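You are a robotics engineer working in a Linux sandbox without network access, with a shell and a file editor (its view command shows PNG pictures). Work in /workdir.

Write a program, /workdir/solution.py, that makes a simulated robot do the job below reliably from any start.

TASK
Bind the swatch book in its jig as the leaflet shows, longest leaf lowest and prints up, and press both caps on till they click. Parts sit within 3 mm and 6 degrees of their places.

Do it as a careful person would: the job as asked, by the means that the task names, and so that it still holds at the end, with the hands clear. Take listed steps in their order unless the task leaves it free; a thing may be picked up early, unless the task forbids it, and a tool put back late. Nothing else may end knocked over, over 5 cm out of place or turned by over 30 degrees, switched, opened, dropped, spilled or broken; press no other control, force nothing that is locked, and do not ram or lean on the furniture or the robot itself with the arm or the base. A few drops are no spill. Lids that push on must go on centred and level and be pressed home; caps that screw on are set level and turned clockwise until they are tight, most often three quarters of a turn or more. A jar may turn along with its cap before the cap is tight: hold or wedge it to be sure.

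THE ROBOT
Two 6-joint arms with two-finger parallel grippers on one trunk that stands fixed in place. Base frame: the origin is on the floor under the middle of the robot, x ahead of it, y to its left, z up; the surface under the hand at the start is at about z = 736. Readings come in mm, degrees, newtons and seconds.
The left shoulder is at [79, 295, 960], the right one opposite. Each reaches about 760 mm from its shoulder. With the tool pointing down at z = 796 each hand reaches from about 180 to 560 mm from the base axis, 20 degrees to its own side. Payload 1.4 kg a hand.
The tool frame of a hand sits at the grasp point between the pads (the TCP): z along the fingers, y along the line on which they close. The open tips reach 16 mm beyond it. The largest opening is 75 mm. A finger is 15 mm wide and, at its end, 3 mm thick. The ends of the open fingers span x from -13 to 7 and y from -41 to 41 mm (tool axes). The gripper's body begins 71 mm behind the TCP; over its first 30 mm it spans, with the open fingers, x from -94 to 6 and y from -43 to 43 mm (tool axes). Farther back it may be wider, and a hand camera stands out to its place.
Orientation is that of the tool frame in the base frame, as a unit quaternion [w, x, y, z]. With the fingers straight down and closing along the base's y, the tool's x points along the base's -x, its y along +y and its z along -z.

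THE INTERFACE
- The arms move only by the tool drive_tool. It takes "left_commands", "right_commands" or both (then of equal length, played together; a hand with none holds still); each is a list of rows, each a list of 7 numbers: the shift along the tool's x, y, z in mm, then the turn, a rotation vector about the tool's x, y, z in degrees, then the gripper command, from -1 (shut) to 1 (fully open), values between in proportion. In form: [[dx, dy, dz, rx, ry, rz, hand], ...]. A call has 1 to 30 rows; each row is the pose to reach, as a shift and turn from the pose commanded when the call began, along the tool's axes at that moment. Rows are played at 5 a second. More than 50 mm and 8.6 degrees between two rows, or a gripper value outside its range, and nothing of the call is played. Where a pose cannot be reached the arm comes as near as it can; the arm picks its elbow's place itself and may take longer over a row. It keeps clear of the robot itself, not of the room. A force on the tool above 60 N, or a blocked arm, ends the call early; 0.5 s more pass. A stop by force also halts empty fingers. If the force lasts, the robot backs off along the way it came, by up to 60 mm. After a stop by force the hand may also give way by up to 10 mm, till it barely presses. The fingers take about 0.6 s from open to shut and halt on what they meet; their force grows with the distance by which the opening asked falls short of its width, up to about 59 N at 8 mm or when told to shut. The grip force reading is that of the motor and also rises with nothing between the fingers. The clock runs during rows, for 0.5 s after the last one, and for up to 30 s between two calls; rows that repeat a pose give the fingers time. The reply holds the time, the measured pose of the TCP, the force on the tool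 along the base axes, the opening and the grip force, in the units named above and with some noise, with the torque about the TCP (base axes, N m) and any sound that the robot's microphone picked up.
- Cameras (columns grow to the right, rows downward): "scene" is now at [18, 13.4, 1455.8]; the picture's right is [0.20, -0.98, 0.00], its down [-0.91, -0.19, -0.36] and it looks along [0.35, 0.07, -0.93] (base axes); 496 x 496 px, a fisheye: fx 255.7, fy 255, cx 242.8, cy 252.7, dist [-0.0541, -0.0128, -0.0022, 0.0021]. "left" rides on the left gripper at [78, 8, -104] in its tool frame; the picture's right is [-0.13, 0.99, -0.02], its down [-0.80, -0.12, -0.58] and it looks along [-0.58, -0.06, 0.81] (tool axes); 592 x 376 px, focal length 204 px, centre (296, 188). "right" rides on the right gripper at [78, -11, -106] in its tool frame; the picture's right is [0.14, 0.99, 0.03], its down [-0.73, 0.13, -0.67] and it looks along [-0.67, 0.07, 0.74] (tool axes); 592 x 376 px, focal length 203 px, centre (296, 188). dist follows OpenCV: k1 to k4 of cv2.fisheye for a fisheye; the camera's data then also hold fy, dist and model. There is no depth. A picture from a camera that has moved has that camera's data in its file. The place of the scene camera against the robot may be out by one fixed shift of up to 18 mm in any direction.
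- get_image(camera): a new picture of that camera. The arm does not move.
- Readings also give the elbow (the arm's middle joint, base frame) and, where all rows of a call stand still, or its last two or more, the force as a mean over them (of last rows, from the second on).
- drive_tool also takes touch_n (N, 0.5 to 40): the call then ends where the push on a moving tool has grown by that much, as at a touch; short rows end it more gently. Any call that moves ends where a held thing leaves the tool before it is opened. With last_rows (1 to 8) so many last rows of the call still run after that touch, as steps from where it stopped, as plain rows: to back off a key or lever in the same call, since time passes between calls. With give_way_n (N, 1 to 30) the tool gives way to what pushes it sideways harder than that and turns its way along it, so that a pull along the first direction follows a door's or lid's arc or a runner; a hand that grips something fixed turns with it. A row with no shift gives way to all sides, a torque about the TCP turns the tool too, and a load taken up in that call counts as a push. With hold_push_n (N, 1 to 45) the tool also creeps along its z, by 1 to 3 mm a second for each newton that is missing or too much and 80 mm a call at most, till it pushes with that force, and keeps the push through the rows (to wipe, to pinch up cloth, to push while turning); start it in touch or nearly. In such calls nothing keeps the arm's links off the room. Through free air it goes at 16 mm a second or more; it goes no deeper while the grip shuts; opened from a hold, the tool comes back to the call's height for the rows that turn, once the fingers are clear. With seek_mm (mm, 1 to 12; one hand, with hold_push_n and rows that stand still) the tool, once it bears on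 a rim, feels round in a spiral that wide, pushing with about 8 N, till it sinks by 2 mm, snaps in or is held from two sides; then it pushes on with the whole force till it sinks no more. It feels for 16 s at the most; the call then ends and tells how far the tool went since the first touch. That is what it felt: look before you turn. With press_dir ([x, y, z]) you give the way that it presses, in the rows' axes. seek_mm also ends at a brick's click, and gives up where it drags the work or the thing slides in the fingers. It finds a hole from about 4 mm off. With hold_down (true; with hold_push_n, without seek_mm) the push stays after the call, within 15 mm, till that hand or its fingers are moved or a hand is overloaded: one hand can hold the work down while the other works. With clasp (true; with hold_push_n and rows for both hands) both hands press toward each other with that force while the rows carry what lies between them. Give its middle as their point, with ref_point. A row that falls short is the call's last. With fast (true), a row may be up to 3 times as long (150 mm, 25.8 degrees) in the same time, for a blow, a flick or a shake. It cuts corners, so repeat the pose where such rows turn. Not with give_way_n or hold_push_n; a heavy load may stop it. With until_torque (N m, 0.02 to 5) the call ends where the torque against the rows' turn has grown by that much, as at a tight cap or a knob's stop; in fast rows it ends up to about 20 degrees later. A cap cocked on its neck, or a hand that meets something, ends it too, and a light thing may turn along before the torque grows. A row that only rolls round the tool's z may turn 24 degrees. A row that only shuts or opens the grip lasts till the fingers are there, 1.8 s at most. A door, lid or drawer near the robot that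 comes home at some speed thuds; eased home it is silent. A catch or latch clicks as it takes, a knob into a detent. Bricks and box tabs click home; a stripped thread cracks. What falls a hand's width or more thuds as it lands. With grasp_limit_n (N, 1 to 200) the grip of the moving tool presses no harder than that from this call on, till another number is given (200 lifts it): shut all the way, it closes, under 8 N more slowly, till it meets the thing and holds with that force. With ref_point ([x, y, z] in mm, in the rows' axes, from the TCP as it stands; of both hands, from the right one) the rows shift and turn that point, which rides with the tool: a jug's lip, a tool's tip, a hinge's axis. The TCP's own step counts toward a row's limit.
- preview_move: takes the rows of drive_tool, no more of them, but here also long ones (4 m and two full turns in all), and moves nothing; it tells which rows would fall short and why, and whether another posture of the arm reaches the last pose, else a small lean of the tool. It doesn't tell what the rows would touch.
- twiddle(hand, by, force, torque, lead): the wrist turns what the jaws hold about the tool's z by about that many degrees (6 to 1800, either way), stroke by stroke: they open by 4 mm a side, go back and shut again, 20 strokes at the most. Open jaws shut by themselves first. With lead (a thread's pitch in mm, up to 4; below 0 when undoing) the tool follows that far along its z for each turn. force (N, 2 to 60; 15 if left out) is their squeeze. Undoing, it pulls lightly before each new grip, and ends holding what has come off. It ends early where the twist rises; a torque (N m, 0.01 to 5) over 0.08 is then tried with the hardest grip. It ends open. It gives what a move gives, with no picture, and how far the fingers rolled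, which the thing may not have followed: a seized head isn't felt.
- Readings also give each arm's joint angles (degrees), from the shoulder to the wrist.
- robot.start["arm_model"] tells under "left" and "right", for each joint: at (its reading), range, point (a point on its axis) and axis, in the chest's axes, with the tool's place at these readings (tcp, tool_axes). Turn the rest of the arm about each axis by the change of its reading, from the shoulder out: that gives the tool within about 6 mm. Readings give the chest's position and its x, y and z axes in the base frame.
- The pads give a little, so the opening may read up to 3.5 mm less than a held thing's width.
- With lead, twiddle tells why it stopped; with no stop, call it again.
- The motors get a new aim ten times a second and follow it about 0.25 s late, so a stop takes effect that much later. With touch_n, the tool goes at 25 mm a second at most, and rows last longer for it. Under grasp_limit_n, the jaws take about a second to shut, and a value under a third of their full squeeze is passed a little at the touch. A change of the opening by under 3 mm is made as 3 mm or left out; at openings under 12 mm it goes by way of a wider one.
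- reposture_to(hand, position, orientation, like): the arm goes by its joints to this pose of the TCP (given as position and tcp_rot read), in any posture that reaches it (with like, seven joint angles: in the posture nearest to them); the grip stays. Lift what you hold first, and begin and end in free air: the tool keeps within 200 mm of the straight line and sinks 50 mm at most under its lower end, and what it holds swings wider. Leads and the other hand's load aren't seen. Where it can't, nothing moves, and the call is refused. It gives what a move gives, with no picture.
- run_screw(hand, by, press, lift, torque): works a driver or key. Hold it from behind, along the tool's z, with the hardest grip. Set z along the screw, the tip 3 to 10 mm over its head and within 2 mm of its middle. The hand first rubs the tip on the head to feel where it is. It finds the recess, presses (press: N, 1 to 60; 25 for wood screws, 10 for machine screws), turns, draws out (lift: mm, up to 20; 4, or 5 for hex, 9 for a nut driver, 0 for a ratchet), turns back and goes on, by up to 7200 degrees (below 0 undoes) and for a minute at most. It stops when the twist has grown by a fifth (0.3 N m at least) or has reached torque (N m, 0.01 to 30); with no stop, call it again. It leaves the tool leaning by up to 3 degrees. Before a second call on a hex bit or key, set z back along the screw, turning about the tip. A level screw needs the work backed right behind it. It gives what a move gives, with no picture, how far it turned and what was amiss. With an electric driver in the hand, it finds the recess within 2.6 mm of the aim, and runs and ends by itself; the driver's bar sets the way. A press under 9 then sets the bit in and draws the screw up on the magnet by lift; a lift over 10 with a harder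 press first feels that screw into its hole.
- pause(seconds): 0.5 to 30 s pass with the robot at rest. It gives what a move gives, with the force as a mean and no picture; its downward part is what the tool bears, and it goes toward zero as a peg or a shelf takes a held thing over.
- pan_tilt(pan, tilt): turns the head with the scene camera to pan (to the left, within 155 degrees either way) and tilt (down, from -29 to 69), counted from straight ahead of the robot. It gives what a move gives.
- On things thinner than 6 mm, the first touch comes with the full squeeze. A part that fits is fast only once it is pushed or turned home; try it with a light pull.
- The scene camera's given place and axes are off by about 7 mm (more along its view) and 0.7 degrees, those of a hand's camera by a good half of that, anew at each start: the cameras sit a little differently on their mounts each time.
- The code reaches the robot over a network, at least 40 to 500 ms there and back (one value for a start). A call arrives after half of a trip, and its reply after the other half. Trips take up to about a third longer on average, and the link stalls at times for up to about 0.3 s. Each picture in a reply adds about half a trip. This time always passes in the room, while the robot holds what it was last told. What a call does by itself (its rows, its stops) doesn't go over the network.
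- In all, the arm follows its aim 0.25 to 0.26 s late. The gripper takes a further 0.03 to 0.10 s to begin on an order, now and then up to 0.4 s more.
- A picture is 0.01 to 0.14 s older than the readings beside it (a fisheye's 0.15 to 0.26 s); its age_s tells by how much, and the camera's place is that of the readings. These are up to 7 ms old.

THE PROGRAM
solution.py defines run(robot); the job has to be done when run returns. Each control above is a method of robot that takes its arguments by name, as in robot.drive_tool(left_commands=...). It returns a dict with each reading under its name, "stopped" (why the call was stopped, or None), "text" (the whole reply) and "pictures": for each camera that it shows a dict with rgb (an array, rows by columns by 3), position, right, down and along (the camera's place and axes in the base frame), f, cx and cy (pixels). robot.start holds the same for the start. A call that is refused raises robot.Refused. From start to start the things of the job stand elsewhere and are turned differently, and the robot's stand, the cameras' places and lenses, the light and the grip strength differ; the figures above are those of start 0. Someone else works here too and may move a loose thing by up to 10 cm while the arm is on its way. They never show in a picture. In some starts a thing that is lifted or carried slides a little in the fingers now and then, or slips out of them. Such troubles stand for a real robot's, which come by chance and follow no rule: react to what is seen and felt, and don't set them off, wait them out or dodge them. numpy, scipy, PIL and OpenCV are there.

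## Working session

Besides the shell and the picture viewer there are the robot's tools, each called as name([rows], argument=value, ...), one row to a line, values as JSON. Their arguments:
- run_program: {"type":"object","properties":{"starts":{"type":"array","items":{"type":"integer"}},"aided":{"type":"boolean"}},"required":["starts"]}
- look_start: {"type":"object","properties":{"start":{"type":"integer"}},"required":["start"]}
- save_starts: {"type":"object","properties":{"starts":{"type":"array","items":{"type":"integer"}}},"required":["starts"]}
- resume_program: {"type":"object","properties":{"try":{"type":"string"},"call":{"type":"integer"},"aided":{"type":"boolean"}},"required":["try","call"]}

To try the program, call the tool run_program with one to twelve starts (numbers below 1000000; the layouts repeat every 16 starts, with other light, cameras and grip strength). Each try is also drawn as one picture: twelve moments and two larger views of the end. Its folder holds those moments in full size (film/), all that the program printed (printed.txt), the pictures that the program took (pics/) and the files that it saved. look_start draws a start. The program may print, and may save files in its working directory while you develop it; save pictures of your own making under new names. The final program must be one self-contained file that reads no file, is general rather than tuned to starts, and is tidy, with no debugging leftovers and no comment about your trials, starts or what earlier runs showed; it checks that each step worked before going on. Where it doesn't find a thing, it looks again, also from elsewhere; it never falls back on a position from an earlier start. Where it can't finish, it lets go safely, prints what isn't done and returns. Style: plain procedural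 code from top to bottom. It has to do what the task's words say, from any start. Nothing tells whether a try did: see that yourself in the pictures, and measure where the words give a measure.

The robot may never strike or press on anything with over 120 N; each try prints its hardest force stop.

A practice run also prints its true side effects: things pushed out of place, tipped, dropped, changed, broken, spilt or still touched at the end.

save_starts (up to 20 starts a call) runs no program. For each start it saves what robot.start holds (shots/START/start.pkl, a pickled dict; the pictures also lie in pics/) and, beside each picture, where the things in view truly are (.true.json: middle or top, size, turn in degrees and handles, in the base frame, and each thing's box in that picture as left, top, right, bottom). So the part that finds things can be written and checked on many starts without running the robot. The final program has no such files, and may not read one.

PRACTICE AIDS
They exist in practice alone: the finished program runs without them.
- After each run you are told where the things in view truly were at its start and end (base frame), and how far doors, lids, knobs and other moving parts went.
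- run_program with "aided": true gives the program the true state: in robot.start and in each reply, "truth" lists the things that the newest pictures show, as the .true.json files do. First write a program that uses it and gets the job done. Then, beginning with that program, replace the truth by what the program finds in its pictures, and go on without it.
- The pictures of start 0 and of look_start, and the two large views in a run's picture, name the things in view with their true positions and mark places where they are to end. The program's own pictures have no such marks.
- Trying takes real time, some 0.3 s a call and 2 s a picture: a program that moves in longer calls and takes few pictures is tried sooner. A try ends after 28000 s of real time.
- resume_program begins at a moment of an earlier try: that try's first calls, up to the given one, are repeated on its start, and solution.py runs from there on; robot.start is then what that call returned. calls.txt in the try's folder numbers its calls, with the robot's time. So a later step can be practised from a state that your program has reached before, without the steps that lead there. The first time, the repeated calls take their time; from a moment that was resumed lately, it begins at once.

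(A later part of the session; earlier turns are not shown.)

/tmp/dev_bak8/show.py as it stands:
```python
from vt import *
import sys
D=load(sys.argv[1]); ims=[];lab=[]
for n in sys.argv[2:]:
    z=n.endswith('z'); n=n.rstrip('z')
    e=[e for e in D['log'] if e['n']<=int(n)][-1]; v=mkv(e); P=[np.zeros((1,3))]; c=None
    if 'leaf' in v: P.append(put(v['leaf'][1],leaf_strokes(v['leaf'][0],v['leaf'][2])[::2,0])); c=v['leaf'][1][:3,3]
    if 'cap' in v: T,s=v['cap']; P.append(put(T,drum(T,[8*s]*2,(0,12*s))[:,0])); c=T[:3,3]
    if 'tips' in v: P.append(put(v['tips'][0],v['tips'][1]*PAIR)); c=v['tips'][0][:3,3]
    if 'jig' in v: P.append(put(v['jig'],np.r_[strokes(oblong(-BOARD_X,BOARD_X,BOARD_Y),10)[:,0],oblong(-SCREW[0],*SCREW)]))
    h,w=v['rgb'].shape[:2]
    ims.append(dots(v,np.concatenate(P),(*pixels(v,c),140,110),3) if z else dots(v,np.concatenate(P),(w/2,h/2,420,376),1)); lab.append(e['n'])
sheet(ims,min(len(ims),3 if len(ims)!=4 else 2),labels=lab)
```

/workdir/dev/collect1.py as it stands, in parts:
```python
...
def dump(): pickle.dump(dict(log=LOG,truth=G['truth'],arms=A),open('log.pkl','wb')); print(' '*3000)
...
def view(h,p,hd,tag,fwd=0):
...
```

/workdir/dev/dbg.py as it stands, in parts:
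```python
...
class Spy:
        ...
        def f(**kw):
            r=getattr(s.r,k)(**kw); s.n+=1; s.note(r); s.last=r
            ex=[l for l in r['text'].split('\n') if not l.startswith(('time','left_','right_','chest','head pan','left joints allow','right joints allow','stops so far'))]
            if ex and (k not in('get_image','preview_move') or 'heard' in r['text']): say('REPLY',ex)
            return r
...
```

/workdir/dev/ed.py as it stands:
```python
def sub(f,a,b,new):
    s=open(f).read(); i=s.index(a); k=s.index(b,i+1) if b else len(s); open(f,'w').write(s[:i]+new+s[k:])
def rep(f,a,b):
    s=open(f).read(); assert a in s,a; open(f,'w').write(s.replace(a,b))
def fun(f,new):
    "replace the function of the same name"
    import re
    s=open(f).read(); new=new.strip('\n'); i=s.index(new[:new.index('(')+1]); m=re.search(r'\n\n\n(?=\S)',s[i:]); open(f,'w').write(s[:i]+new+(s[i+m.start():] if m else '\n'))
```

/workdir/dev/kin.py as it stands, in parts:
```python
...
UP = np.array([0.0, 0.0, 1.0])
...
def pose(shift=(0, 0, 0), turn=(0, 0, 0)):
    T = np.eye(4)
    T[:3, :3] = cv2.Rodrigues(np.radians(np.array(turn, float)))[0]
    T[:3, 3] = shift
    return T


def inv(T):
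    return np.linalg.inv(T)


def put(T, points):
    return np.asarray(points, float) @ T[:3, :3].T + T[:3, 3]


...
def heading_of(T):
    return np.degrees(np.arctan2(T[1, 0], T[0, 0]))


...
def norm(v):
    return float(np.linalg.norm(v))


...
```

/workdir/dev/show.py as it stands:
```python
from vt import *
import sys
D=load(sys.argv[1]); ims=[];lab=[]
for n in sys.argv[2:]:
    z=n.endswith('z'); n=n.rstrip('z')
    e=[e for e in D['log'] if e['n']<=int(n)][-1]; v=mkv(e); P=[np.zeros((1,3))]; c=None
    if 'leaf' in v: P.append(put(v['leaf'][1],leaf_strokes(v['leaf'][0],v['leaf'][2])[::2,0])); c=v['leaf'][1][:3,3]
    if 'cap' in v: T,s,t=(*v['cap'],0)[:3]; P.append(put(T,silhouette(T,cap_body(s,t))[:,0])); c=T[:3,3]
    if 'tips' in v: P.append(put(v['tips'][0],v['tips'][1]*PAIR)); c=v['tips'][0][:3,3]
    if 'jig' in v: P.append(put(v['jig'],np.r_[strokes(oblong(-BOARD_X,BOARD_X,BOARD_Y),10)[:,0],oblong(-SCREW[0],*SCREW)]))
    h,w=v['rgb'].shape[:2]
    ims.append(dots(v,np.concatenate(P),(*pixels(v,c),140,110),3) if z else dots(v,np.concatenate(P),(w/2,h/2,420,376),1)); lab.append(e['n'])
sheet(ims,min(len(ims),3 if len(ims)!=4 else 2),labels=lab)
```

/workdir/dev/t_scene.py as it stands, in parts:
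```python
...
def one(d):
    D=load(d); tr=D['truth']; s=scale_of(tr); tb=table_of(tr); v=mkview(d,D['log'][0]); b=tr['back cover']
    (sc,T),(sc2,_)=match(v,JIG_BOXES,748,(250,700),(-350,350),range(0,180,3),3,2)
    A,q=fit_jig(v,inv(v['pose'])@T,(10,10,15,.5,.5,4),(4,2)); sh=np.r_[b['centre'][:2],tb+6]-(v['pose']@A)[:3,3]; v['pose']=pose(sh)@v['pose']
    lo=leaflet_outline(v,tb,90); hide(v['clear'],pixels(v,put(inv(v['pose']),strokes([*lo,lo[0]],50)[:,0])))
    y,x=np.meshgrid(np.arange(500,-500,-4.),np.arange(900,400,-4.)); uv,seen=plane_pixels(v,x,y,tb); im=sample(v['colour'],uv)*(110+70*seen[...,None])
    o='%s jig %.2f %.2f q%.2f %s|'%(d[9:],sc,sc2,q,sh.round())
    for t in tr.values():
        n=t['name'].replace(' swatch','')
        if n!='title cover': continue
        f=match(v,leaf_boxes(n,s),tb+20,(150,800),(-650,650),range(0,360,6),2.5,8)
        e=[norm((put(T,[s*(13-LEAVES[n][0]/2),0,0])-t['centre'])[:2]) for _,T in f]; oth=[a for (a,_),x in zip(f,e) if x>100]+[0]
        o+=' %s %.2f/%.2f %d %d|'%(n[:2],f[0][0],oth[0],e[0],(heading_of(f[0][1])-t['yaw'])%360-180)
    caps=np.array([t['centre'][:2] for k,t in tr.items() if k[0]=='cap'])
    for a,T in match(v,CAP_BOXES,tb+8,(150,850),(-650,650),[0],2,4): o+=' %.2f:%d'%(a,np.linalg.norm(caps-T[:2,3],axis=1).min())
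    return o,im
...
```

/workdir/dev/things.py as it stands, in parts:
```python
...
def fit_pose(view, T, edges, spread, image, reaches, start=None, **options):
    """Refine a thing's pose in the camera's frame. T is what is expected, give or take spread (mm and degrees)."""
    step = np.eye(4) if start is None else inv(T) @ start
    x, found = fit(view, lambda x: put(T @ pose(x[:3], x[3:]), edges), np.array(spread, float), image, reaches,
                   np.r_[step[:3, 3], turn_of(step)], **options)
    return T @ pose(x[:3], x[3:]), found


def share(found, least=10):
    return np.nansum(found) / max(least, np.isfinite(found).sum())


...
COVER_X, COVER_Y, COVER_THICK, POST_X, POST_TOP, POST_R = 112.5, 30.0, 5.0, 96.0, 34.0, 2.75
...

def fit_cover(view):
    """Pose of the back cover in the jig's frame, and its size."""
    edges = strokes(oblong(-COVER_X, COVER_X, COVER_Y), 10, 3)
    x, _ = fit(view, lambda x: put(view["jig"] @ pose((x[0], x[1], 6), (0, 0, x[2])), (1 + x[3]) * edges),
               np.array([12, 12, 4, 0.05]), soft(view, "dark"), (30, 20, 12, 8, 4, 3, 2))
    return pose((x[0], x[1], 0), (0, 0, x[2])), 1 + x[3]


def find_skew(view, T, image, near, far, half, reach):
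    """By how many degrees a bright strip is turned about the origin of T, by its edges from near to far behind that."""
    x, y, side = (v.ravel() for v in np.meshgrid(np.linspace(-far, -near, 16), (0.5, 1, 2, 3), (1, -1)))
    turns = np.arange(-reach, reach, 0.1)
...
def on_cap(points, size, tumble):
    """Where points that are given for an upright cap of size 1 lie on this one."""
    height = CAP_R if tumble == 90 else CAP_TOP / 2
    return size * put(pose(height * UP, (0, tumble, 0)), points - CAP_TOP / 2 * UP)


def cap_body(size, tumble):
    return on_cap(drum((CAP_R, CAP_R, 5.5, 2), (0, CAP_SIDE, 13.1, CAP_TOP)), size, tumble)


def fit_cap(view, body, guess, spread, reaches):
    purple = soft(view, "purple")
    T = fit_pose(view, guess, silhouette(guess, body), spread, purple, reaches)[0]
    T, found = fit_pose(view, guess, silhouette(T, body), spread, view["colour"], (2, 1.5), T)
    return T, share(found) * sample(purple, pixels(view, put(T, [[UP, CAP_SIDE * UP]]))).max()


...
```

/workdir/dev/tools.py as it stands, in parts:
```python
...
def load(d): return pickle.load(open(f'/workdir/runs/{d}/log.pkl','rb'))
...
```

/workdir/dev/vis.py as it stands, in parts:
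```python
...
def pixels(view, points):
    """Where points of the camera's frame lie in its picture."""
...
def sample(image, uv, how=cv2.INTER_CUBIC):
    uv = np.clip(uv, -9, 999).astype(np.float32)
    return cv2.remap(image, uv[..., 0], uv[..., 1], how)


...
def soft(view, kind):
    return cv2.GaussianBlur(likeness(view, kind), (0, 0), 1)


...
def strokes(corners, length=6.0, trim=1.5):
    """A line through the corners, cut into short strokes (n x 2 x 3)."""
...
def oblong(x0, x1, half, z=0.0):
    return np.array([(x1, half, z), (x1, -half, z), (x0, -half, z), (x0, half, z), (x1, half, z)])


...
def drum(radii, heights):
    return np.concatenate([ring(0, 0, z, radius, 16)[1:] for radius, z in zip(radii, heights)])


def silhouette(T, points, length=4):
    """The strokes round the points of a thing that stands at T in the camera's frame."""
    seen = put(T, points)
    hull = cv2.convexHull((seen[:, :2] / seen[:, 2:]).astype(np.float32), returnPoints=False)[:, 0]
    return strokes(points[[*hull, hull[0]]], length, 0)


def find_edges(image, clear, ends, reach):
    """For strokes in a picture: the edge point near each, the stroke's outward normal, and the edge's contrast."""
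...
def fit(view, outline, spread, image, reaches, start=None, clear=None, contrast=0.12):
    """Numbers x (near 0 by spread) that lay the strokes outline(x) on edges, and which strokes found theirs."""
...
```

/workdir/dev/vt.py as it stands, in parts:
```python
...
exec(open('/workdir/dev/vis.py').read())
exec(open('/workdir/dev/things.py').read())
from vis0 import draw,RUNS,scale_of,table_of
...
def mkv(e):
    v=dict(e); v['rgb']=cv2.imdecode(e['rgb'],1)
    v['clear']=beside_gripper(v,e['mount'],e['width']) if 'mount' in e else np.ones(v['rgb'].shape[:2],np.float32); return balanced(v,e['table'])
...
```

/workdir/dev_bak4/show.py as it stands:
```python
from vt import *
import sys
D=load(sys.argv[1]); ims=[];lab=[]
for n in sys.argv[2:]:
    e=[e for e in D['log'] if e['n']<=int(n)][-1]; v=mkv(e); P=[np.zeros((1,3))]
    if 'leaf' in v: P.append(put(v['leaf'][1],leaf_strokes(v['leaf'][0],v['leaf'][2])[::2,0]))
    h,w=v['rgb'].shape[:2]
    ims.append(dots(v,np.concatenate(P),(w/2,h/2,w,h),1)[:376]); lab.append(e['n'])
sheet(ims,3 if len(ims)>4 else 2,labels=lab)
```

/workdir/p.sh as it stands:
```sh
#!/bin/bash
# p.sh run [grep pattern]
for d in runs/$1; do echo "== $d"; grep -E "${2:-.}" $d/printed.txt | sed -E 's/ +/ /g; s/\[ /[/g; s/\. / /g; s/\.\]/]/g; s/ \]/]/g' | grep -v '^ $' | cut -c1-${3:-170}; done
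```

View /workdir/pics/a.png

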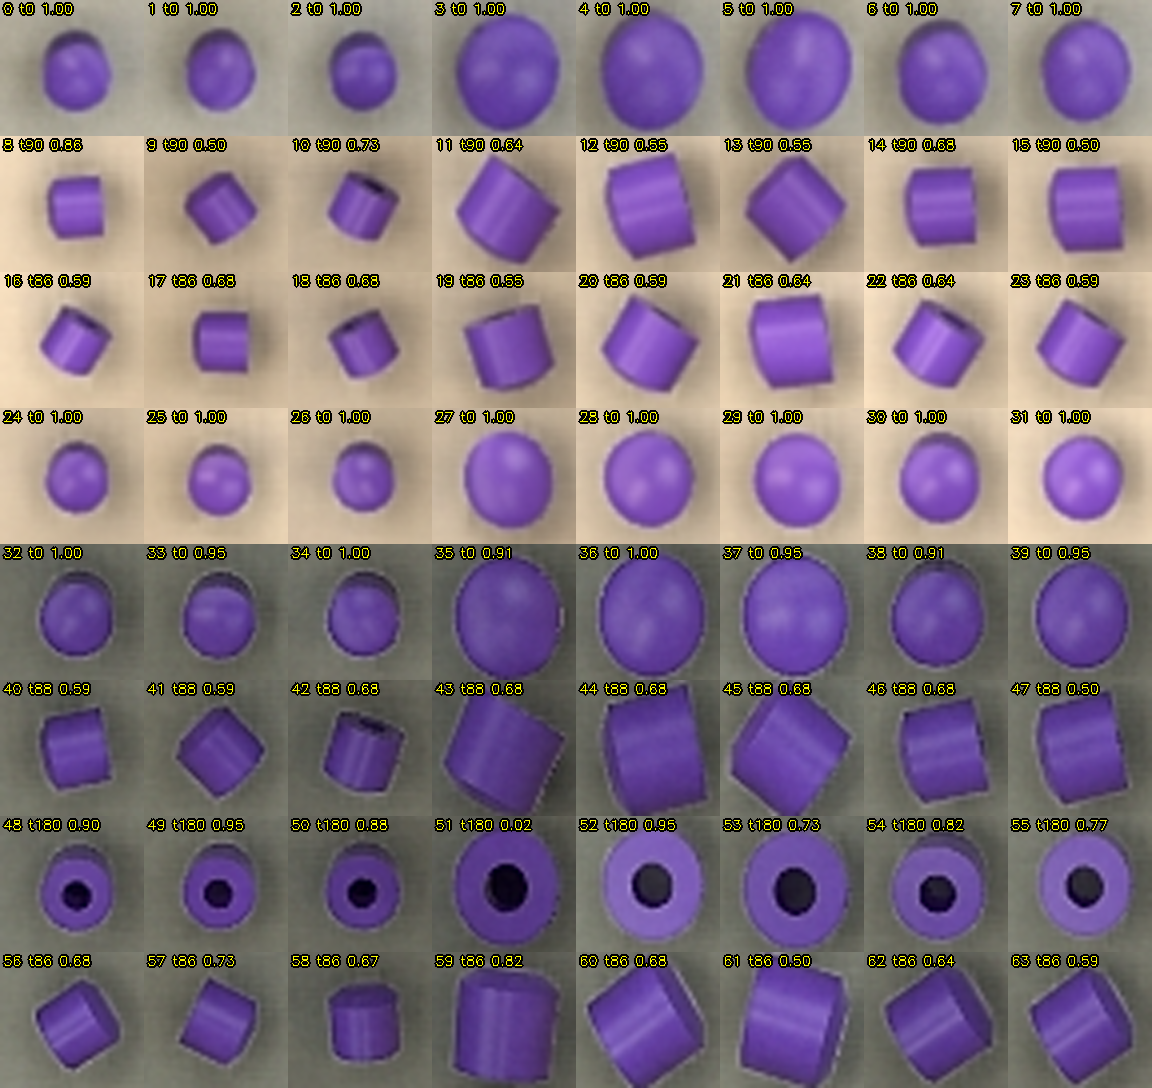

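```bash
cd /workdir/dev && python3 show.py 050_start2004 33 35 46 33z 35z 39z 2>&1 | tail -1; python3 show.py 050_start2004 33 35 46 35z 37z 39z; cd ..; grep -h "cover \[" runs/*start1604/printed.txt runs/*start4/printed.txt | head; grep -h "cover \[" runs/049*/printed.txt runs/050*/printed.txt
```

```text
TypeError: 'NoneType' object is not subscriptable
#32 cover [95.6 -0.1  4.   0.   0.   0.1] 1.02 0.935
#33 cover [95.7 -0.2  4.   0.   0.   0.1] 1.02 0.923
#334 scene title cover [(0.99, array([ 487., -273.])), (0.47, array([ 451., -457.])), (0.47, array([ 452., -359.])), (0.46, array([ 379., -420.])), (0.41, array([ 589., -127.]))]
#27 cover [95.6 -0.2  4.   0.   0.  -0.1] 1.02 0.977
#284 scene title cover [(0.89, array([ 487., -273.])), (0.49, array([ 377., -415.])), (0.49, array([ 448., -452.])), (0.43, array([ 589., -127.])), (0.39, array([ 514., -160.]))]
#42 cover [111.3  14.2   4.    0.    0.    2.4] 1.07 0.839
#67 cover [105.9   4.6   4.    0.    0.    0.6] 1.07 0.973
#400 scene title cover [(0.81, array([ 523., -385.])), (0.48, array([ 457., -450.])), (0.45, array([ 628., -334.])), (0.44, array([ 555., -295.])), (0.4, array([ 582., -250.]))]
#33 cover [102.5  -0.3   4.    0.    0.   -0. ] 1.07 0.929
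#476 scene title cover [(1.12, array([ 418., -231.])), (0.49, array([ 442., -141.])), (0.43, array([ 596., -242.])), (0.43, array([399., -69.])), (0.43, array([ 512., -253.]))]
#31 cover [95.6 -0.3  0.   0.   0.  -0.1] 0.99 1
#667 scene title cover [(0.63, array([ 364., -291.])), (0.42, array([ 562., -206.])), (0.42, array([ 642., -211.])), (0.38, array([479.,  20.])), (0.37, array([553.,  49.]))]
#33 cover [94.4 -0.1  0.   0.   0.  -0.1] 0.968 0.978
#460 scene title cover [(0.65, array([ 583., -357.])), (0.52, array([ 554., -458.])), (0.51, array([ 616., -504.])), (0.47, array([ 585., -181.])), (0.46, array([ 504., -208.]))]
#33 cover [95.2 -0.2  0.   0.   0.  -0.1] 0.984 1
#439 scene title cover [(1.14, array([ 394., -251.])), (0.56, array([ 439., -178.])), (0.38, array([ 331., -340.])), (0.38, array([ 396., -386.])), (0.33, array([ 349., -308.]))]
#31 cover [95.  -0.1  0.   0.   0.  -0. ] 0.976 0.989
#391 scene title cover [(1.17, array([ 349., -294.])), (0.49, array([ 386., -210.])), (0.46, array([ 554., -392.])), (0.46, array([ 477., -373.])), (0.44, array([ 474., -367.]))]
#33 cover [93.4 -8.   4.   0.   0.  -5.6] 1.07 0.97
#57 cover [93.9 -5.8  4.   0.   0.  -3.2] 1.07 0.969
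#280 scene title cover [(0.83, array([ 529., -254.])), (0.5, array([ 705., -239.])), (0.41, array([ 599., -310.])), (0.33, array([ 745., -307.])), (0.32, array([ 793., -281.]))]
#33 cover [95.4 -0.1  0.   0.   0.   0.2] 0.982 0.977
#313 scene title cover [(1.21, array([ 454., -296.])), (0.62, array([ 500., -216.])), (0.57, array([ 441., -121.])), (0.46, array([ 499., -388.])), (0.46, array([ 421., -377.]))]
#34 cover [95.2 -0.2  0.   0.   0.  -0.2] 0.974 0.879
#357 scene title cover [(0.91, array([ 591., -371.])), (0.41, array([361., 487.])), (0.41, array([ 559., -198.])), (0.4, array([ 481., -192.])), (0.4, array([ 587., -134.]))]
#34 cover [101.7  -0.    4.    0.    0.   -0.1] 1.07 1
#331 scene title cover [(0.89, array([ 473., -227.])), (0.51, array([ 419., -305.])), (0.45, array([ 281., -152.])), (0.43, array([ 299., -256.])), (0.4, array([ 302., -231.]))]
#43 cover [112.   13.7   4.    0.    0.    2.2] 1.08 0.848
#68 cover [107.    4.4   4.    0.    0.    0.9] 1.08 0.973
#405 scene title cover [(0.87, array([ 523., -388.])), (0.47, array([ 454., -453.])), (0.45, array([ 550., -314.])), (0.45, array([ 632., -333.])), (0.45, array([ 519., -480.]))]
#32 cover [94.1 -0.2  0.   0.   0.  -0.1] 0.963 0.978
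#32 cover [95.5 -0.1  0.   0.   0.  -0.1] 0.997 0.964
#32 cover [90.2 -0.1  0.   0.   0.  -0.1] 0.939 1
#33 cover [114.8   0.1   4.    0.    0.    0.2] 1.06 0.968
#46 cover [99.2 -0.3  4.   0.   0.  -0.1] 1.06 0.99
#59 cover [114.5   0.1   4.    0.    0.    0.2] 1.06 0.937
#72 cover [99.2 -0.3  4.   0.   0.  -0.1] 1.06 0.99
#85 cover [114.7   0.2   4.    0.    0.    0.1] 1.06 0.935
#98 cover [99.2 -0.1  4.   0.   0.  -0. ] 1.06 1
```

View /workdir/pics/a.png

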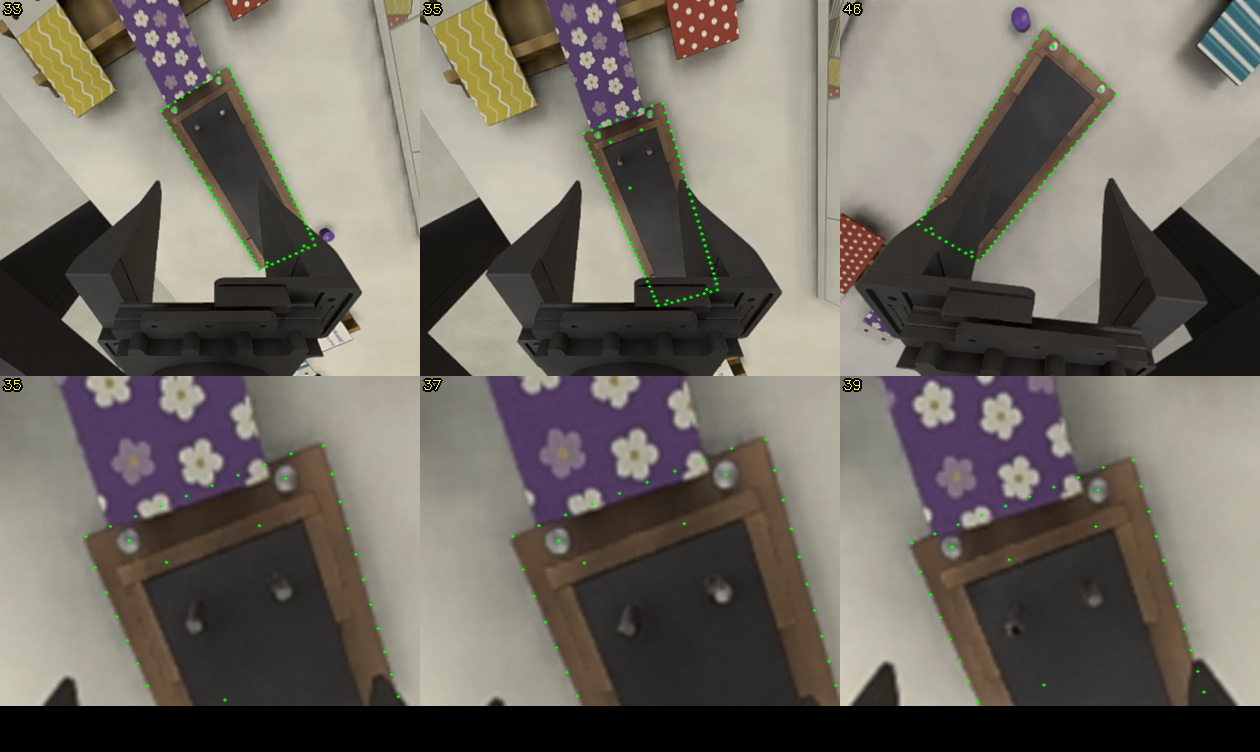

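```bash
cd /workdir/dev && cat > /tmp/c0.py <<'E'
from vt import *
import os
C=[];F=[]
for d in sorted(glob.glob('/workdir/runs/0[2-5]*')):
    r=os.path.basename(d)
    if not os.path.exists(d+'/log.pkl'): continue
    try: D=load(r); L=D['log']
    except Exception as x: continue
    for i,e in enumerate(L):
        if not isinstance(e,dict) or 'mount' not in e: continue
        if any(s.startswith('cover') for s in e.get('said',[])):
            tips=[s for f in L[i+1:i+4] for s in f.get('said',[]) if s.startswith(' tips')][:1]
            C.append(dict(r=r,e=e,tips=tips,size=D['job'].get('size')))
        if any(s.startswith('found cap') for s in e.get('said',[])): F.append(dict(r=r,e=e))
pickle.dump(C,open('/tmp/C.pkl','wb')); pickle.dump(F,open('/tmp/F.pkl','wb')); print(len(C),len(F))
E
PYTHONPATH=$PYTHONPATH:. python3 /tmp/c0.py; cat > /tmp/c1.py <<'E'
from vt import *
C=pickle.load(open('/tmp/C.pkl','rb'))
out=[]
for c in C:
    v=mkv(c['e']); h,s,val=cv2.split(cv2.cvtColor(cv2.GaussianBlur(v["colour"], (0, 0), 0.6), cv2.COLOR_RGB2HSV))
    def stat(xs,ys):
        x,y=np.meshgrid(xs,ys); uv=pixels(v,put(v['jig'],np.dstack([x,y,0*x+4]))); m=sample(v['clear'],uv,cv2.INTER_NEAREST)>0
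        col=cv2.GaussianBlur(v["colour"], (0, 0), 1); w=(col[...,0]-col[...,2])/(col.max(2)+.02)
        return np.percentile(sample(s,uv)[m],(10,50,90)),np.percentile(sample(val,uv)[m],50),np.percentile(sample(w,uv)[m],(10,50,90))
    a=stat(np.arange(20,80.),np.arange(-12,12.)); b=stat(np.arange(123,130.),np.arange(-20,20.))
    out.append(np.r_[a[0],a[1],a[2],b[0],b[1],b[2]])
    if '2004' in c['r']: print(c['r'],out[-1])
out=np.array(out); print(np.percentile(out,(0,5,50,95,100),axis=0))
E
PYTHONPATH=$PYTHONPATH:. python3 /tmp/c1.py
```

```text
88 316
050_start2004 [ 0.07  0.08  0.09  0.27 -0.08 -0.07 -0.06  0.28  0.31  0.35  0.3   0.26  0.29  0.32]
050_start2004 [ 0.07  0.1   0.11  0.35 -0.11 -0.1  -0.07  0.27  0.29  0.31  0.73  0.27  0.28  0.3 ]
050_start2004 [ 0.07  0.08  0.09  0.28 -0.09 -0.08 -0.07  0.27  0.31  0.34  0.28  0.25  0.29  0.31]
050_start2004 [ 0.07  0.09  0.11  0.36 -0.1  -0.09 -0.06  0.28  0.29  0.31  0.73  0.27  0.28  0.3 ]
050_start2004 [ 0.06  0.07  0.09  0.25 -0.08 -0.07 -0.06  0.29  0.34  0.38  0.31  0.28  0.31  0.35]
050_start2004 [ 0.07  0.1   0.11  0.34 -0.1  -0.09 -0.07  0.27  0.29  0.31  0.73  0.26  0.28  0.3 ]
[[ 0.02  0.04  0.05  0.25 -0.15 -0.13 -0.12  0.04  0.07  0.09  0.28 -0.11 -0.09  0.08]
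 [ 0.03  0.05  0.07  0.28 -0.12 -0.11 -0.1   0.05  0.08  0.12  0.36 -0.1  -0.08  0.11]
 [ 0.07  0.08  0.1   0.37 -0.08 -0.07 -0.06  0.33  0.36  0.37  0.72  0.32  0.35  0.36]
 [ 0.39  0.4   0.43  0.74  0.38  0.39  0.42  0.43  0.46  0.48  0.92  0.42  0.44  0.47]
 [ 0.41  0.43  0.45  0.85  0.41  0.42  0.43  0.46  0.48  0.58  0.97  0.45  0.46  0.52]]
```

```bash
cd /workdir/dev && cat > /tmp/c2.py <<'E'
from vt import *
C=pickle.load(open('/tmp/C.pkl','rb'))
def fit2(view):
    edges = strokes(oblong(-COVER_X, COVER_X, COVER_Y), 10, 3)
    x, f = fit(view, lambda x: put(view["jig"] @ pose((x[0], x[1], 6), (0, 0, x[2])), (1 + x[3]) * edges),
               np.array([12, 12, 4, 0.05]), soft(view, "dark") * (1 - soft(view,"tinted")), (30, 20, 12, 8, 4, 3, 2))
    return pose((x[0], x[1], 0), (0, 0, x[2])), 1 + x[3], share(f)
for c in sorted(C,key=lambda c:int(c['r'].split('start')[1])%16):
    if int(c['r'][:3])<33: continue
    v=mkv(c['e']); a=fit_cover(v); b=fit2(v); f=lambda a:'%6.1f %5.1f %4.1f %.3f'%(*put(a[0],(a[1]*96,0,0))[:2],heading_of(a[0]),a[1])
    print('%-16s L%-2d'%(c['r'],int(c['r'].split('start')[1])%16),f(a),'|',f(b),'%.2f'%b[2],'| %.3f'%c['size'],' '.join(' '.join(c['tips']).split()[1:]))
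E
PYTHONPATH=$PYTHONPATH:. python3 /tmp/c2.py
```

```text
049_start2000    L0   102.5  -0.3 -0.0 1.068 |  102.7  -0.2 -0.1 1.037 0.88 | 1.079 [102.67 -0.34] 0.734 True
037_start1601    L1    90.7  -0.3 -0.1 0.939 |   90.3  -0.2 -0.1 0.918 0.70 | 0.953 [90.71 -0.46] 0.801 True
043_start1617    L1    94.1  -0.2 -0.1 0.964 |   91.1  -0.1 -0.0 0.938 0.77 | 0.949 [90.7 -0.16] 0.84 True
044_start1601    L1    90.8  -0.1 -0.1 0.940 |   90.5  -0.1 -0.1 0.919 0.75 | 0.953 [90.83 0.07] 0.764 True
050_start2001    L1    94.1  -0.2 -0.1 0.963 |   91.3   0.0 -0.1 0.936 0.82 | 0.963 [90.93 -0.15] 0.785 True
037_start1618    L2    95.7  -0.2 -0.0 0.985 |   95.2  -0.1 -0.1 0.967 0.84 | 1.012 [96.87 -0.76] 0.716 True
044_start1618    L2    95.6  -0.1 -0.0 0.985 |   95.2  -0.0 -0.1 0.969 0.82 | 1.008 [96.63 -0.06] 0.735 True
045_start1602    L2    95.7  -0.1 -0.0 0.993 |   95.3  -0.0 -0.1 0.980 0.91 | 1.012 [96.71 0.14] 0.738 True
045_start1618    L2    95.7  -0.0 -0.0 0.985 |   95.2  -0.0 -0.1 0.969 0.80 | 1.008 [96.87 0.16] 0.723 True
050_start2002    L2    95.5  -0.1 -0.1 0.997 |   95.8  -0.1 -0.1 0.959 0.89 | 0.997 [96.94 -0.35] 0.749 True
043_start1603    L3    90.2  -0.3 -0.1 0.927 |   89.8  -0.1 -0.1 0.911 0.57 | 0.945 [90.78 0.33] 0.797 True
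044_start1603    L3    89.9  -0.2 -0.0 0.930 |   89.9   0.0  0.0 0.908 0.61 | 0.945 [90.68 0.02] 0.777 True
050_start2003    L3    90.2  -0.1 -0.1 0.939 |   90.0  -0.0 -0.0 0.912 0.80 | 0.939 [90.85 -0.32] 0.798 True
043_start1604    L4    95.6  -0.1  0.1 1.018 |   95.2  -0.1 -0.0 0.994 0.97 | 1.025 [95.77 -0.12] 0.87 True
044_start1604    L4    95.7  -0.2  0.1 1.018 |   95.3  -0.2 -0.0 0.994 0.97 | 1.025 [95.65 -0.23] 0.845 True
050_start2004    L4   114.8   0.1  0.2 1.060 |   95.5  -0.0 -0.1 1.030 1.00 | 1.063 [117.37 0.3 ] 0.00535 True
050_start2004    L4    99.2  -0.3 -0.1 1.065 |   99.3  -0.1 -0.1 1.034 1.00 | 1.063 [101.62 0.54] -0.000386 True
050_start2004    L4   114.5   0.1  0.2 1.057 |   95.8  -0.1 -0.1 1.027 0.98 | 1.063 [117.13 -2.47] 0.093 True
050_start2004    L4    99.2  -0.3 -0.1 1.062 |   99.2  -0.2 -0.1 1.030 1.00 | 1.063 [98.01 -1.28] 0.00299 True
050_start2004    L4   114.7   0.2  0.1 1.061 |   95.4  -0.1 -0.2 1.028 0.97 | 1.063 [117.08 -2.23] 0.0943 True
050_start2004    L4    99.2  -0.1 -0.0 1.063 |   99.3  -0.0 -0.1 1.033 1.00 | 1.063 [99.82 -0.73] 0.0174 True
049_start2005    L5    95.6  -0.3 -0.1 0.990 |   95.0  -0.2 -0.1 0.975 0.98 | 0.994 [95.21 -0.47] 0.797 True
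043_start1606    L6    95.0  -0.2 -0.0 0.973 |   94.4  -0.1 -0.0 0.950 0.88 | 0.992 [94.96 0.04] 0.745 True
044_start1606    L6    95.0  -0.1  0.0 0.973 |   94.5  -0.1 -0.0 0.948 0.89 | 0.992 [95.16 0.25] 0.735 True
043_start1607    L7    89.6  -0.4 -0.2 0.915 |   89.2  -0.4 -0.2 0.888 0.86 | 0.938 [89.42 -0.03] 0.732 True
044_start1607    L7    89.6  -0.6 -0.3 0.917 |   89.2  -0.6 -0.2 0.890 0.90 | 0.933 [89.22 -0.04] 0.768 True
049_start2008    L8    94.4  -0.1 -0.1 0.968 |   93.0  -0.1 -0.1 0.934 0.98 | 0.968 [91.99 0.54] 0.812 True
049_start2009    L9    95.2  -0.2 -0.1 0.984 |   94.8  -0.1 -0.1 0.968 0.82 | 1.005 [96.4 -0.16] 0.695 True
049_start2010    L10   95.0  -0.1 -0.0 0.976 |   94.8  -0.1 -0.0 0.947 0.89 | 1.003 [95.64 -0.34] 0.74 True
037_start1611    L11   93.2  -8.0 -5.5 1.049 |   92.7  -8.1 -5.7 1.028 0.90 | 1.056 [92.9 -8.97] 0.799 True
049_start2011    L11   93.4  -8.0 -5.6 1.074 |   92.7  -8.0 -5.8 1.042 0.90 | 1.058 [93.16 -8.55] 0.8 True
049_start2011    L11   93.9  -5.8 -3.2 1.070 |   93.2  -5.7 -3.3 1.037 0.95 | 1.058 [93.45 -6.34] 0.803 True
037_start1612    L12   95.4  -0.2  0.1 0.980 |   95.2  -0.2  0.0 0.953 0.95 | 1.005 [96.41 1. ] 0.248 True
049_start2012    L12   95.4  -0.1  0.2 0.982 |   95.0  -0.0  0.2 0.958 0.95 | 1.003 [96.42 0.51] 0.459 True
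049_start2013    L13   95.2  -0.2 -0.2 0.974 |   94.7  -0.2 -0.2 0.949 0.98 | 0.992 [94.78 -0.41] 0.819 True
049_start2014    L14  101.7  -0.0 -0.1 1.070 |  101.1   0.1 -0.1 1.035 0.95 | 1.058 [101.94 -0.01] 0.754 True
037_start1631    L15  112.1  13.0  2.0 1.065 |  112.2  13.3  2.1 1.053 0.96 | 1.080 [91.9 10.82] 0.101 False
037_start1631    L15   93.5  -5.7  2.3 1.080 |   92.7  -5.6  2.5 1.066 0.92 | 1.080 [ 95.98 -13.63] 0.00786 True
037_start1631    L15  112.1  13.1  2.1 1.068 |  112.1  13.4  2.1 1.058 0.96 | 1.080 [91.5 13.56] 0.0271 False
037_start1631    L15   93.5  -5.5  2.3 1.080 |   92.7  -5.4  2.5 1.067 0.97 | 1.080 [94.53 -5.08] 0.00739 True
043_start1631    L15  112.0  13.6  2.2 1.061 |  112.0  13.8  2.1 1.051 0.98 | 1.071 [112.52 14.98] 0.851 True
044_start1615    L15  112.1  13.5  2.1 1.070 |  111.3  14.1  2.2 1.060 0.98 | 1.073 [112.26 15.33] 0.85 True
044_start1631    L15  112.0  13.3  2.0 1.058 |  112.0  13.5  2.0 1.048 0.98 | 1.071 [112.17 15.28] 0.845 True
045_start1615    L15  112.2  13.8  2.2 1.073 |  111.3  14.3  2.3 1.061 0.98 | 1.000 [112.29 15.61] 0.819 True
045_start1615    L15  110.7  16.8  0.9 1.077 |  110.2  17.0  0.4 1.069 0.09 | 1.000 [111.57 23.2 ] 0.142 True
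045_start1615    L15   96.0   0.0  0.0 1.000 |   96.0   0.0  0.0 1.000 0.00 | 1.000 [96.4 2.6] 0.0652 True
045_start1615    L15  109.8  16.5 -1.7 1.074 |  109.6  16.7 -1.4 1.066 0.12 | 1.000 [117.7 18.89] 0.0689 True
045_start1615    L15   96.0   0.0  0.0 1.000 |   96.0   0.0  0.0 1.000 0.00 | 1.000 [95.8 2.6] 0.129 True
045_start1615    L15  110.2  -0.6 -0.3 1.088 |  109.6  -0.5 -0.3 1.079 0.04 | 1.000 [116.94 -6.82] 0.0574 True
045_start1615    L15   96.0   0.0  0.0 1.000 |   96.0   0.0  0.0 1.000 0.00 | 1.000 [93.8 1. ] 0.0403 True
045_start1631    L15  111.8  13.9  2.3 1.068 |  111.8  14.3  2.4 1.056 0.96 | 1.075 [111.95 15.34] 0.825 True
045_start1631    L15  111.7  13.9  2.3 1.061 |  111.5  14.2  2.4 1.052 0.96 | 1.075 [112.22 15.37] 0.849 True
045_start1631    L15  112.0  13.5  2.1 1.062 |  112.1  13.9  2.2 1.050 0.87 | 1.075 [112.15 15.35] 0.854 True
045_start1631    L15  112.0  13.4  2.0 1.062 |  112.0  13.6  2.0 1.049 0.96 | 1.075 [112.1 15.2] 0.827 True
046_start1615    L15  112.0  13.5  2.1 1.072 |  111.3  14.1  2.2 1.060 0.95 | 1.073 [112.48 15.73] 0.73 True
046_start1615    L15  104.9   5.1  0.7 1.075 |  104.3   5.1  0.6 1.062 0.95 | 1.073 [104.72 6.28] 0.841 True
046_start1631    L15  111.9  14.0  2.2 1.067 |  111.9  14.3  2.3 1.055 0.96 | 1.073 [112.25 15.18] 0.884 True
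046_start1631    L15  105.4   5.3  0.9 1.074 |  105.5   5.4  0.8 1.057 0.96 | 1.073 [105.75 6.52] 0.86 True
046_start1647    L15  111.5  14.3  2.4 1.067 |  111.0  14.7  2.4 1.055 0.96 | 1.073 [111.82 15.27] 0.681 True
046_start1647    L15  104.7   5.6  0.6 1.069 |  104.4   5.5  0.5 1.051 0.86 | 1.073 [105.32 6.8 ] 0.878 True
049_start1647    L15  111.3  14.2  2.4 1.067 |  110.8  14.6  2.4 1.055 0.96 | 1.073 [112.07 15.45] 0.756 True
049_start1647    L15  105.9   4.6  0.6 1.068 |  105.6   4.6  0.5 1.051 0.88 | 1.073 [106.49 5.78] 0.867 True
049_start2015    L15  112.0  13.7  2.2 1.077 |  111.5  14.3  2.4 1.066 0.95 | 1.069 [112.37 15.52] 0.752 True
049_start2015    L15  107.0   4.4  0.9 1.079 |  106.5   4.2  0.8 1.067 0.98 | 1.069 [107.41 5.81] 0.823 True
```

```bash
cd /workdir/dev && cat > /tmp/e.py <<'E'
from ed import *
fun('things.py','''
def fit_cover(view):
    """Pose of the back cover in the jig's frame, and its size. Wood in a shadow is as dark, but not as grey."""
    def outline(x):
        return put(view["jig"] @ pose((x[0], x[1], 6), (0, 0, x[2])), (1 + x[3]) * edges)

    edges, spread = strokes(oblong(-COVER_X, COVER_X, COVER_Y), 10, 3), np.array([12, 12, 4, 0.05])
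    x, _ = fit(view, outline, spread, soft(view, "dark") * (1 - soft(view, "tinted")), (30, 20, 12, 8, 4))
    x, _ = fit(view, outline, spread, soft(view, "dark"), (3, 2), x)
    return pose((x[0], x[1], 0), (0, 0, x[2])), 1 + x[3]
''')
E
PYTHONPATH=$PYTHONPATH:. python3 /tmp/e.py; PYTHONPATH=$PYTHONPATH:. python3 /tmp/c2.py | grep -v L15 | cut -c1-46,77-; python3 show.py 049_start2012 33 35 35z; ../p.sh ../runs/049_start2012 2>/dev/null | head -0; cd ..; ./p.sh 049_start2012 tips | head -30
```

```text
049_start2000    L0   102.5  -0.3 -0.0 1.068 || 1.079 [102.67 -0.34] 0.734 True
037_start1601    L1    90.7  -0.3 -0.1 0.938 || 0.953 [90.71 -0.46] 0.801 True
043_start1617    L1    91.5  -0.4 -0.2 0.952 || 0.949 [90.7 -0.16] 0.84 True
044_start1601    L1    90.8  -0.1 -0.1 0.940 || 0.953 [90.83 0.07] 0.764 True
050_start2001    L1    89.9  -0.4 -0.2 0.946 || 0.963 [90.93 -0.15] 0.785 True
037_start1618    L2    95.7  -0.2 -0.0 0.985 || 1.012 [96.87 -0.76] 0.716 True
044_start1618    L2    95.6  -0.1 -0.0 0.985 || 1.008 [96.63 -0.06] 0.735 True
045_start1602    L2    95.7  -0.1 -0.0 0.993 || 1.012 [96.71 0.14] 0.738 True
045_start1618    L2    95.7  -0.0 -0.0 0.985 || 1.008 [96.87 0.16] 0.723 True
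050_start2002    L2    95.5  -0.1 -0.1 0.997 || 0.997 [96.94 -0.35] 0.749 True
043_start1603    L3    90.2  -0.3 -0.1 0.927 || 0.945 [90.78 0.33] 0.797 True
044_start1603    L3    89.9  -0.2 -0.0 0.930 || 0.945 [90.68 0.02] 0.777 True
050_start2003    L3    90.2  -0.1 -0.1 0.939 || 0.939 [90.85 -0.32] 0.798 True
043_start1604    L4    95.6  -0.1  0.1 1.018 || 1.025 [95.77 -0.12] 0.87 True
044_start1604    L4    95.7  -0.2  0.1 1.018 || 1.025 [95.65 -0.23] 0.845 True
050_start2004    L4    96.0   0.1  0.2 1.060 || 1.063 [117.37 0.3 ] 0.00535 True
050_start2004    L4    99.2  -0.3 -0.1 1.065 || 1.063 [101.62 0.54] -0.000386 True
050_start2004    L4    96.4   0.1  0.2 1.058 || 1.063 [117.13 -2.47] 0.093 True
050_start2004    L4    99.2  -0.3 -0.1 1.062 || 1.063 [98.01 -1.28] 0.00299 True
050_start2004    L4    96.0   0.1  0.2 1.062 || 1.063 [117.08 -2.23] 0.0943 True
050_start2004    L4    99.2  -0.1 -0.0 1.063 || 1.063 [99.82 -0.73] 0.0174 True
049_start2005    L5    95.6  -0.3 -0.1 0.990 || 0.994 [95.21 -0.47] 0.797 True
043_start1606    L6    95.0  -0.2 -0.0 0.973 || 0.992 [94.96 0.04] 0.745 True
044_start1606    L6    95.0  -0.2  0.0 0.973 || 0.992 [95.16 0.25] 0.735 True
043_start1607    L7    89.6  -0.4 -0.2 0.915 || 0.938 [89.42 -0.03] 0.732 True
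044_start1607    L7    89.6  -0.6 -0.3 0.917 || 0.933 [89.22 -0.04] 0.768 True
049_start2008    L8    94.4  -0.1 -0.1 0.967 || 0.968 [91.99 0.54] 0.812 True
049_start2009    L9    95.2  -0.2 -0.1 0.984 || 1.005 [96.4 -0.16] 0.695 True
049_start2010    L10   95.0  -0.1 -0.0 0.976 || 1.003 [95.64 -0.34] 0.74 True
037_start1611    L11   93.2  -8.0 -5.5 1.049 || 1.056 [92.9 -8.97] 0.799 True
049_start2011    L11   93.4  -8.0 -5.6 1.074 || 1.058 [93.16 -8.55] 0.8 True
049_start2011    L11   93.9  -5.8 -3.2 1.070 || 1.058 [93.45 -6.34] 0.803 True
037_start1612    L12   95.4  -0.2  0.1 0.980 || 1.005 [96.41 1. ] 0.248 True
049_start2012    L12   95.4  -0.1  0.2 0.982 || 1.003 [96.42 0.51] 0.459 True
049_start2013    L13   95.2  -0.2 -0.2 0.974 || 0.992 [94.78 -0.41] 0.819 True
049_start2014    L14  101.7  -0.0 -0.1 1.070 || 1.058 [101.94 -0.01] 0.754 True
== runs/049_start2012
#35 tips [96.42 0.51] 0.459 True
#84 tips [98.63 -0.48] 0.805 False
#100 tips [96.22 0.16] 0.701 True
#159 tips [98.42 -0.03] 0.58 False
#173 tips [95.95 -0.42] 0.834 True
#227 tips [99.75 -0.21] 0.715 False
#252 tips [95.87 0.24] 0.769 True
#292 tips [96.67 -0.16] 0.41 True
#308 tips [95.84 0.22] 0.634 True
#366 tips [96.04 0.22] 0.366 False
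#381 tips [96.07 0.29] 0.789 True
#455 tips [96.47 0.29] 0.702 True
#552 tips [96.26 0.11] 0.902 True
```

View /workdir/pics/a.png

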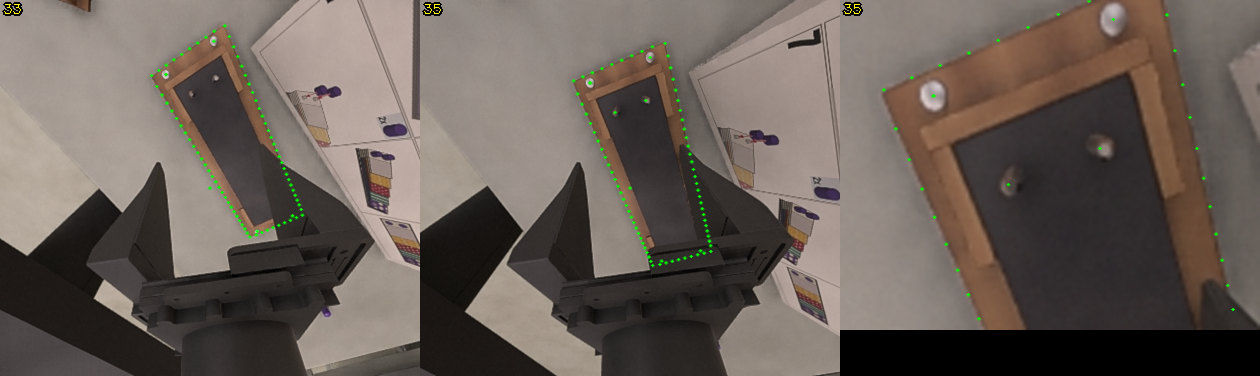

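```bash
cd /workdir/dev && cat > /tmp/k4.py <<'E'
from vt import *
S=pickle.load(open('/tmp/S.pkl','rb'))
def gap(view,T,body):
    ends=pixels(view,put(T,silhouette(T,body,2))); p,n,s=find_edges(view['colour'],view['clear'],ends,2)
    w=np.linalg.norm(ends[:,1]-ends[:,0],axis=1)
    return np.average(np.where(s>.1,np.minimum(np.linalg.norm(p-ends.mean(1),axis=1),1.5),1.5),weights=w)
L=[x for x in S if 45<x['tilt']<135 and x['e']['gather'][1]==30]
best=[]
for x in L:
    v=mkv(x['e']); b=cap_body(x['size'],90); P=pose((*x['T'][:2,3],v['table']))
    f=[(gap(v,T,b),h,T) for h in (x['yaw']+90,x['yaw']-90) for T in [fit_cap(v,b,inv(v['pose'])@P@pose(turn=h*UP),(5,5,8,.5,.5,10),(4,3))[0]]]
    f.sort(key=lambda a:a[0]); best.append((v,f[0][2],x['size'])); print('%.2f/%.2f %d'%(f[0][0],f[1][0],f[0][1]),end='; ')
print()
for side,top,r2 in itertools.product((10,11,12),(13,13.5,14,14.5),(8,7.6)):
    g=[]
    for v,T,s in best[::3]:
        b=on_cap(drum((8,r2,5.5,2),(0,side,side+.55*(top-side),top)),s,90)
        T=fit_pose(v,T,silhouette(T,b,2),(5,5,8,.5,.5,10),v['colour'],(2,1.5,1.5))[0]; g.append(gap(v,T,b))
    print(side,top,r2,'%.3f'%np.mean(g),end=' | ')
E
PYTHONPATH=$PYTHONPATH:. python3 /tmp/k4.py
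```

```text
0.29/0.38 -129; 0.20/0.56 -129; 0.19/0.46 -129; 0.19/0.48 -129; 0.17/0.30 -67; 0.22/0.31 -67; 0.20/0.44 -67; 0.17/0.23 -67; 0.29/0.65 -123; 0.25/0.39 -123; 0.25/0.53 -123; 0.20/0.55 -123; 0.41/0.63 72; 0.29/0.53 72; 0.25/0.56 72; 0.20/0.35 72; 0.37/0.55 -129; 0.22/0.38 -129; 0.23/0.29 -129; 0.24/0.33 -129; 0.24/0.52 -23; 0.30/0.43 -23; 0.17/0.44 -23; 0.20/0.38 -23; 
10 13 8 0.508 | 10 13 7.6 0.453 | 10 13.5 8 0.520 | 10 13.5 7.6 0.472 | 10 14 8 0.455 | 10 14 7.6 0.430 | 10 14.5 8 0.415 | 10 14.5 7.6 0.428 | 11 13 8 0.415 | 11 13 7.6 0.367 | 11 13.5 8 0.404 | 11 13.5 7.6 0.342 | 11 14 8 0.363 | 11 14 7.6 0.336 | 11 14.5 8 0.331 | 11 14.5 7.6 0.353 | 12 13 8 0.377 | 12 13 7.6 0.345 | 12 13.5 8 0.329 | 12 13.5 7.6 0.277 | 12 14 8 0.246 | 12 14 7.6 0.234 | 12 14.5 8 0.228 | 12 14.5 7.6 0.271 | 
```

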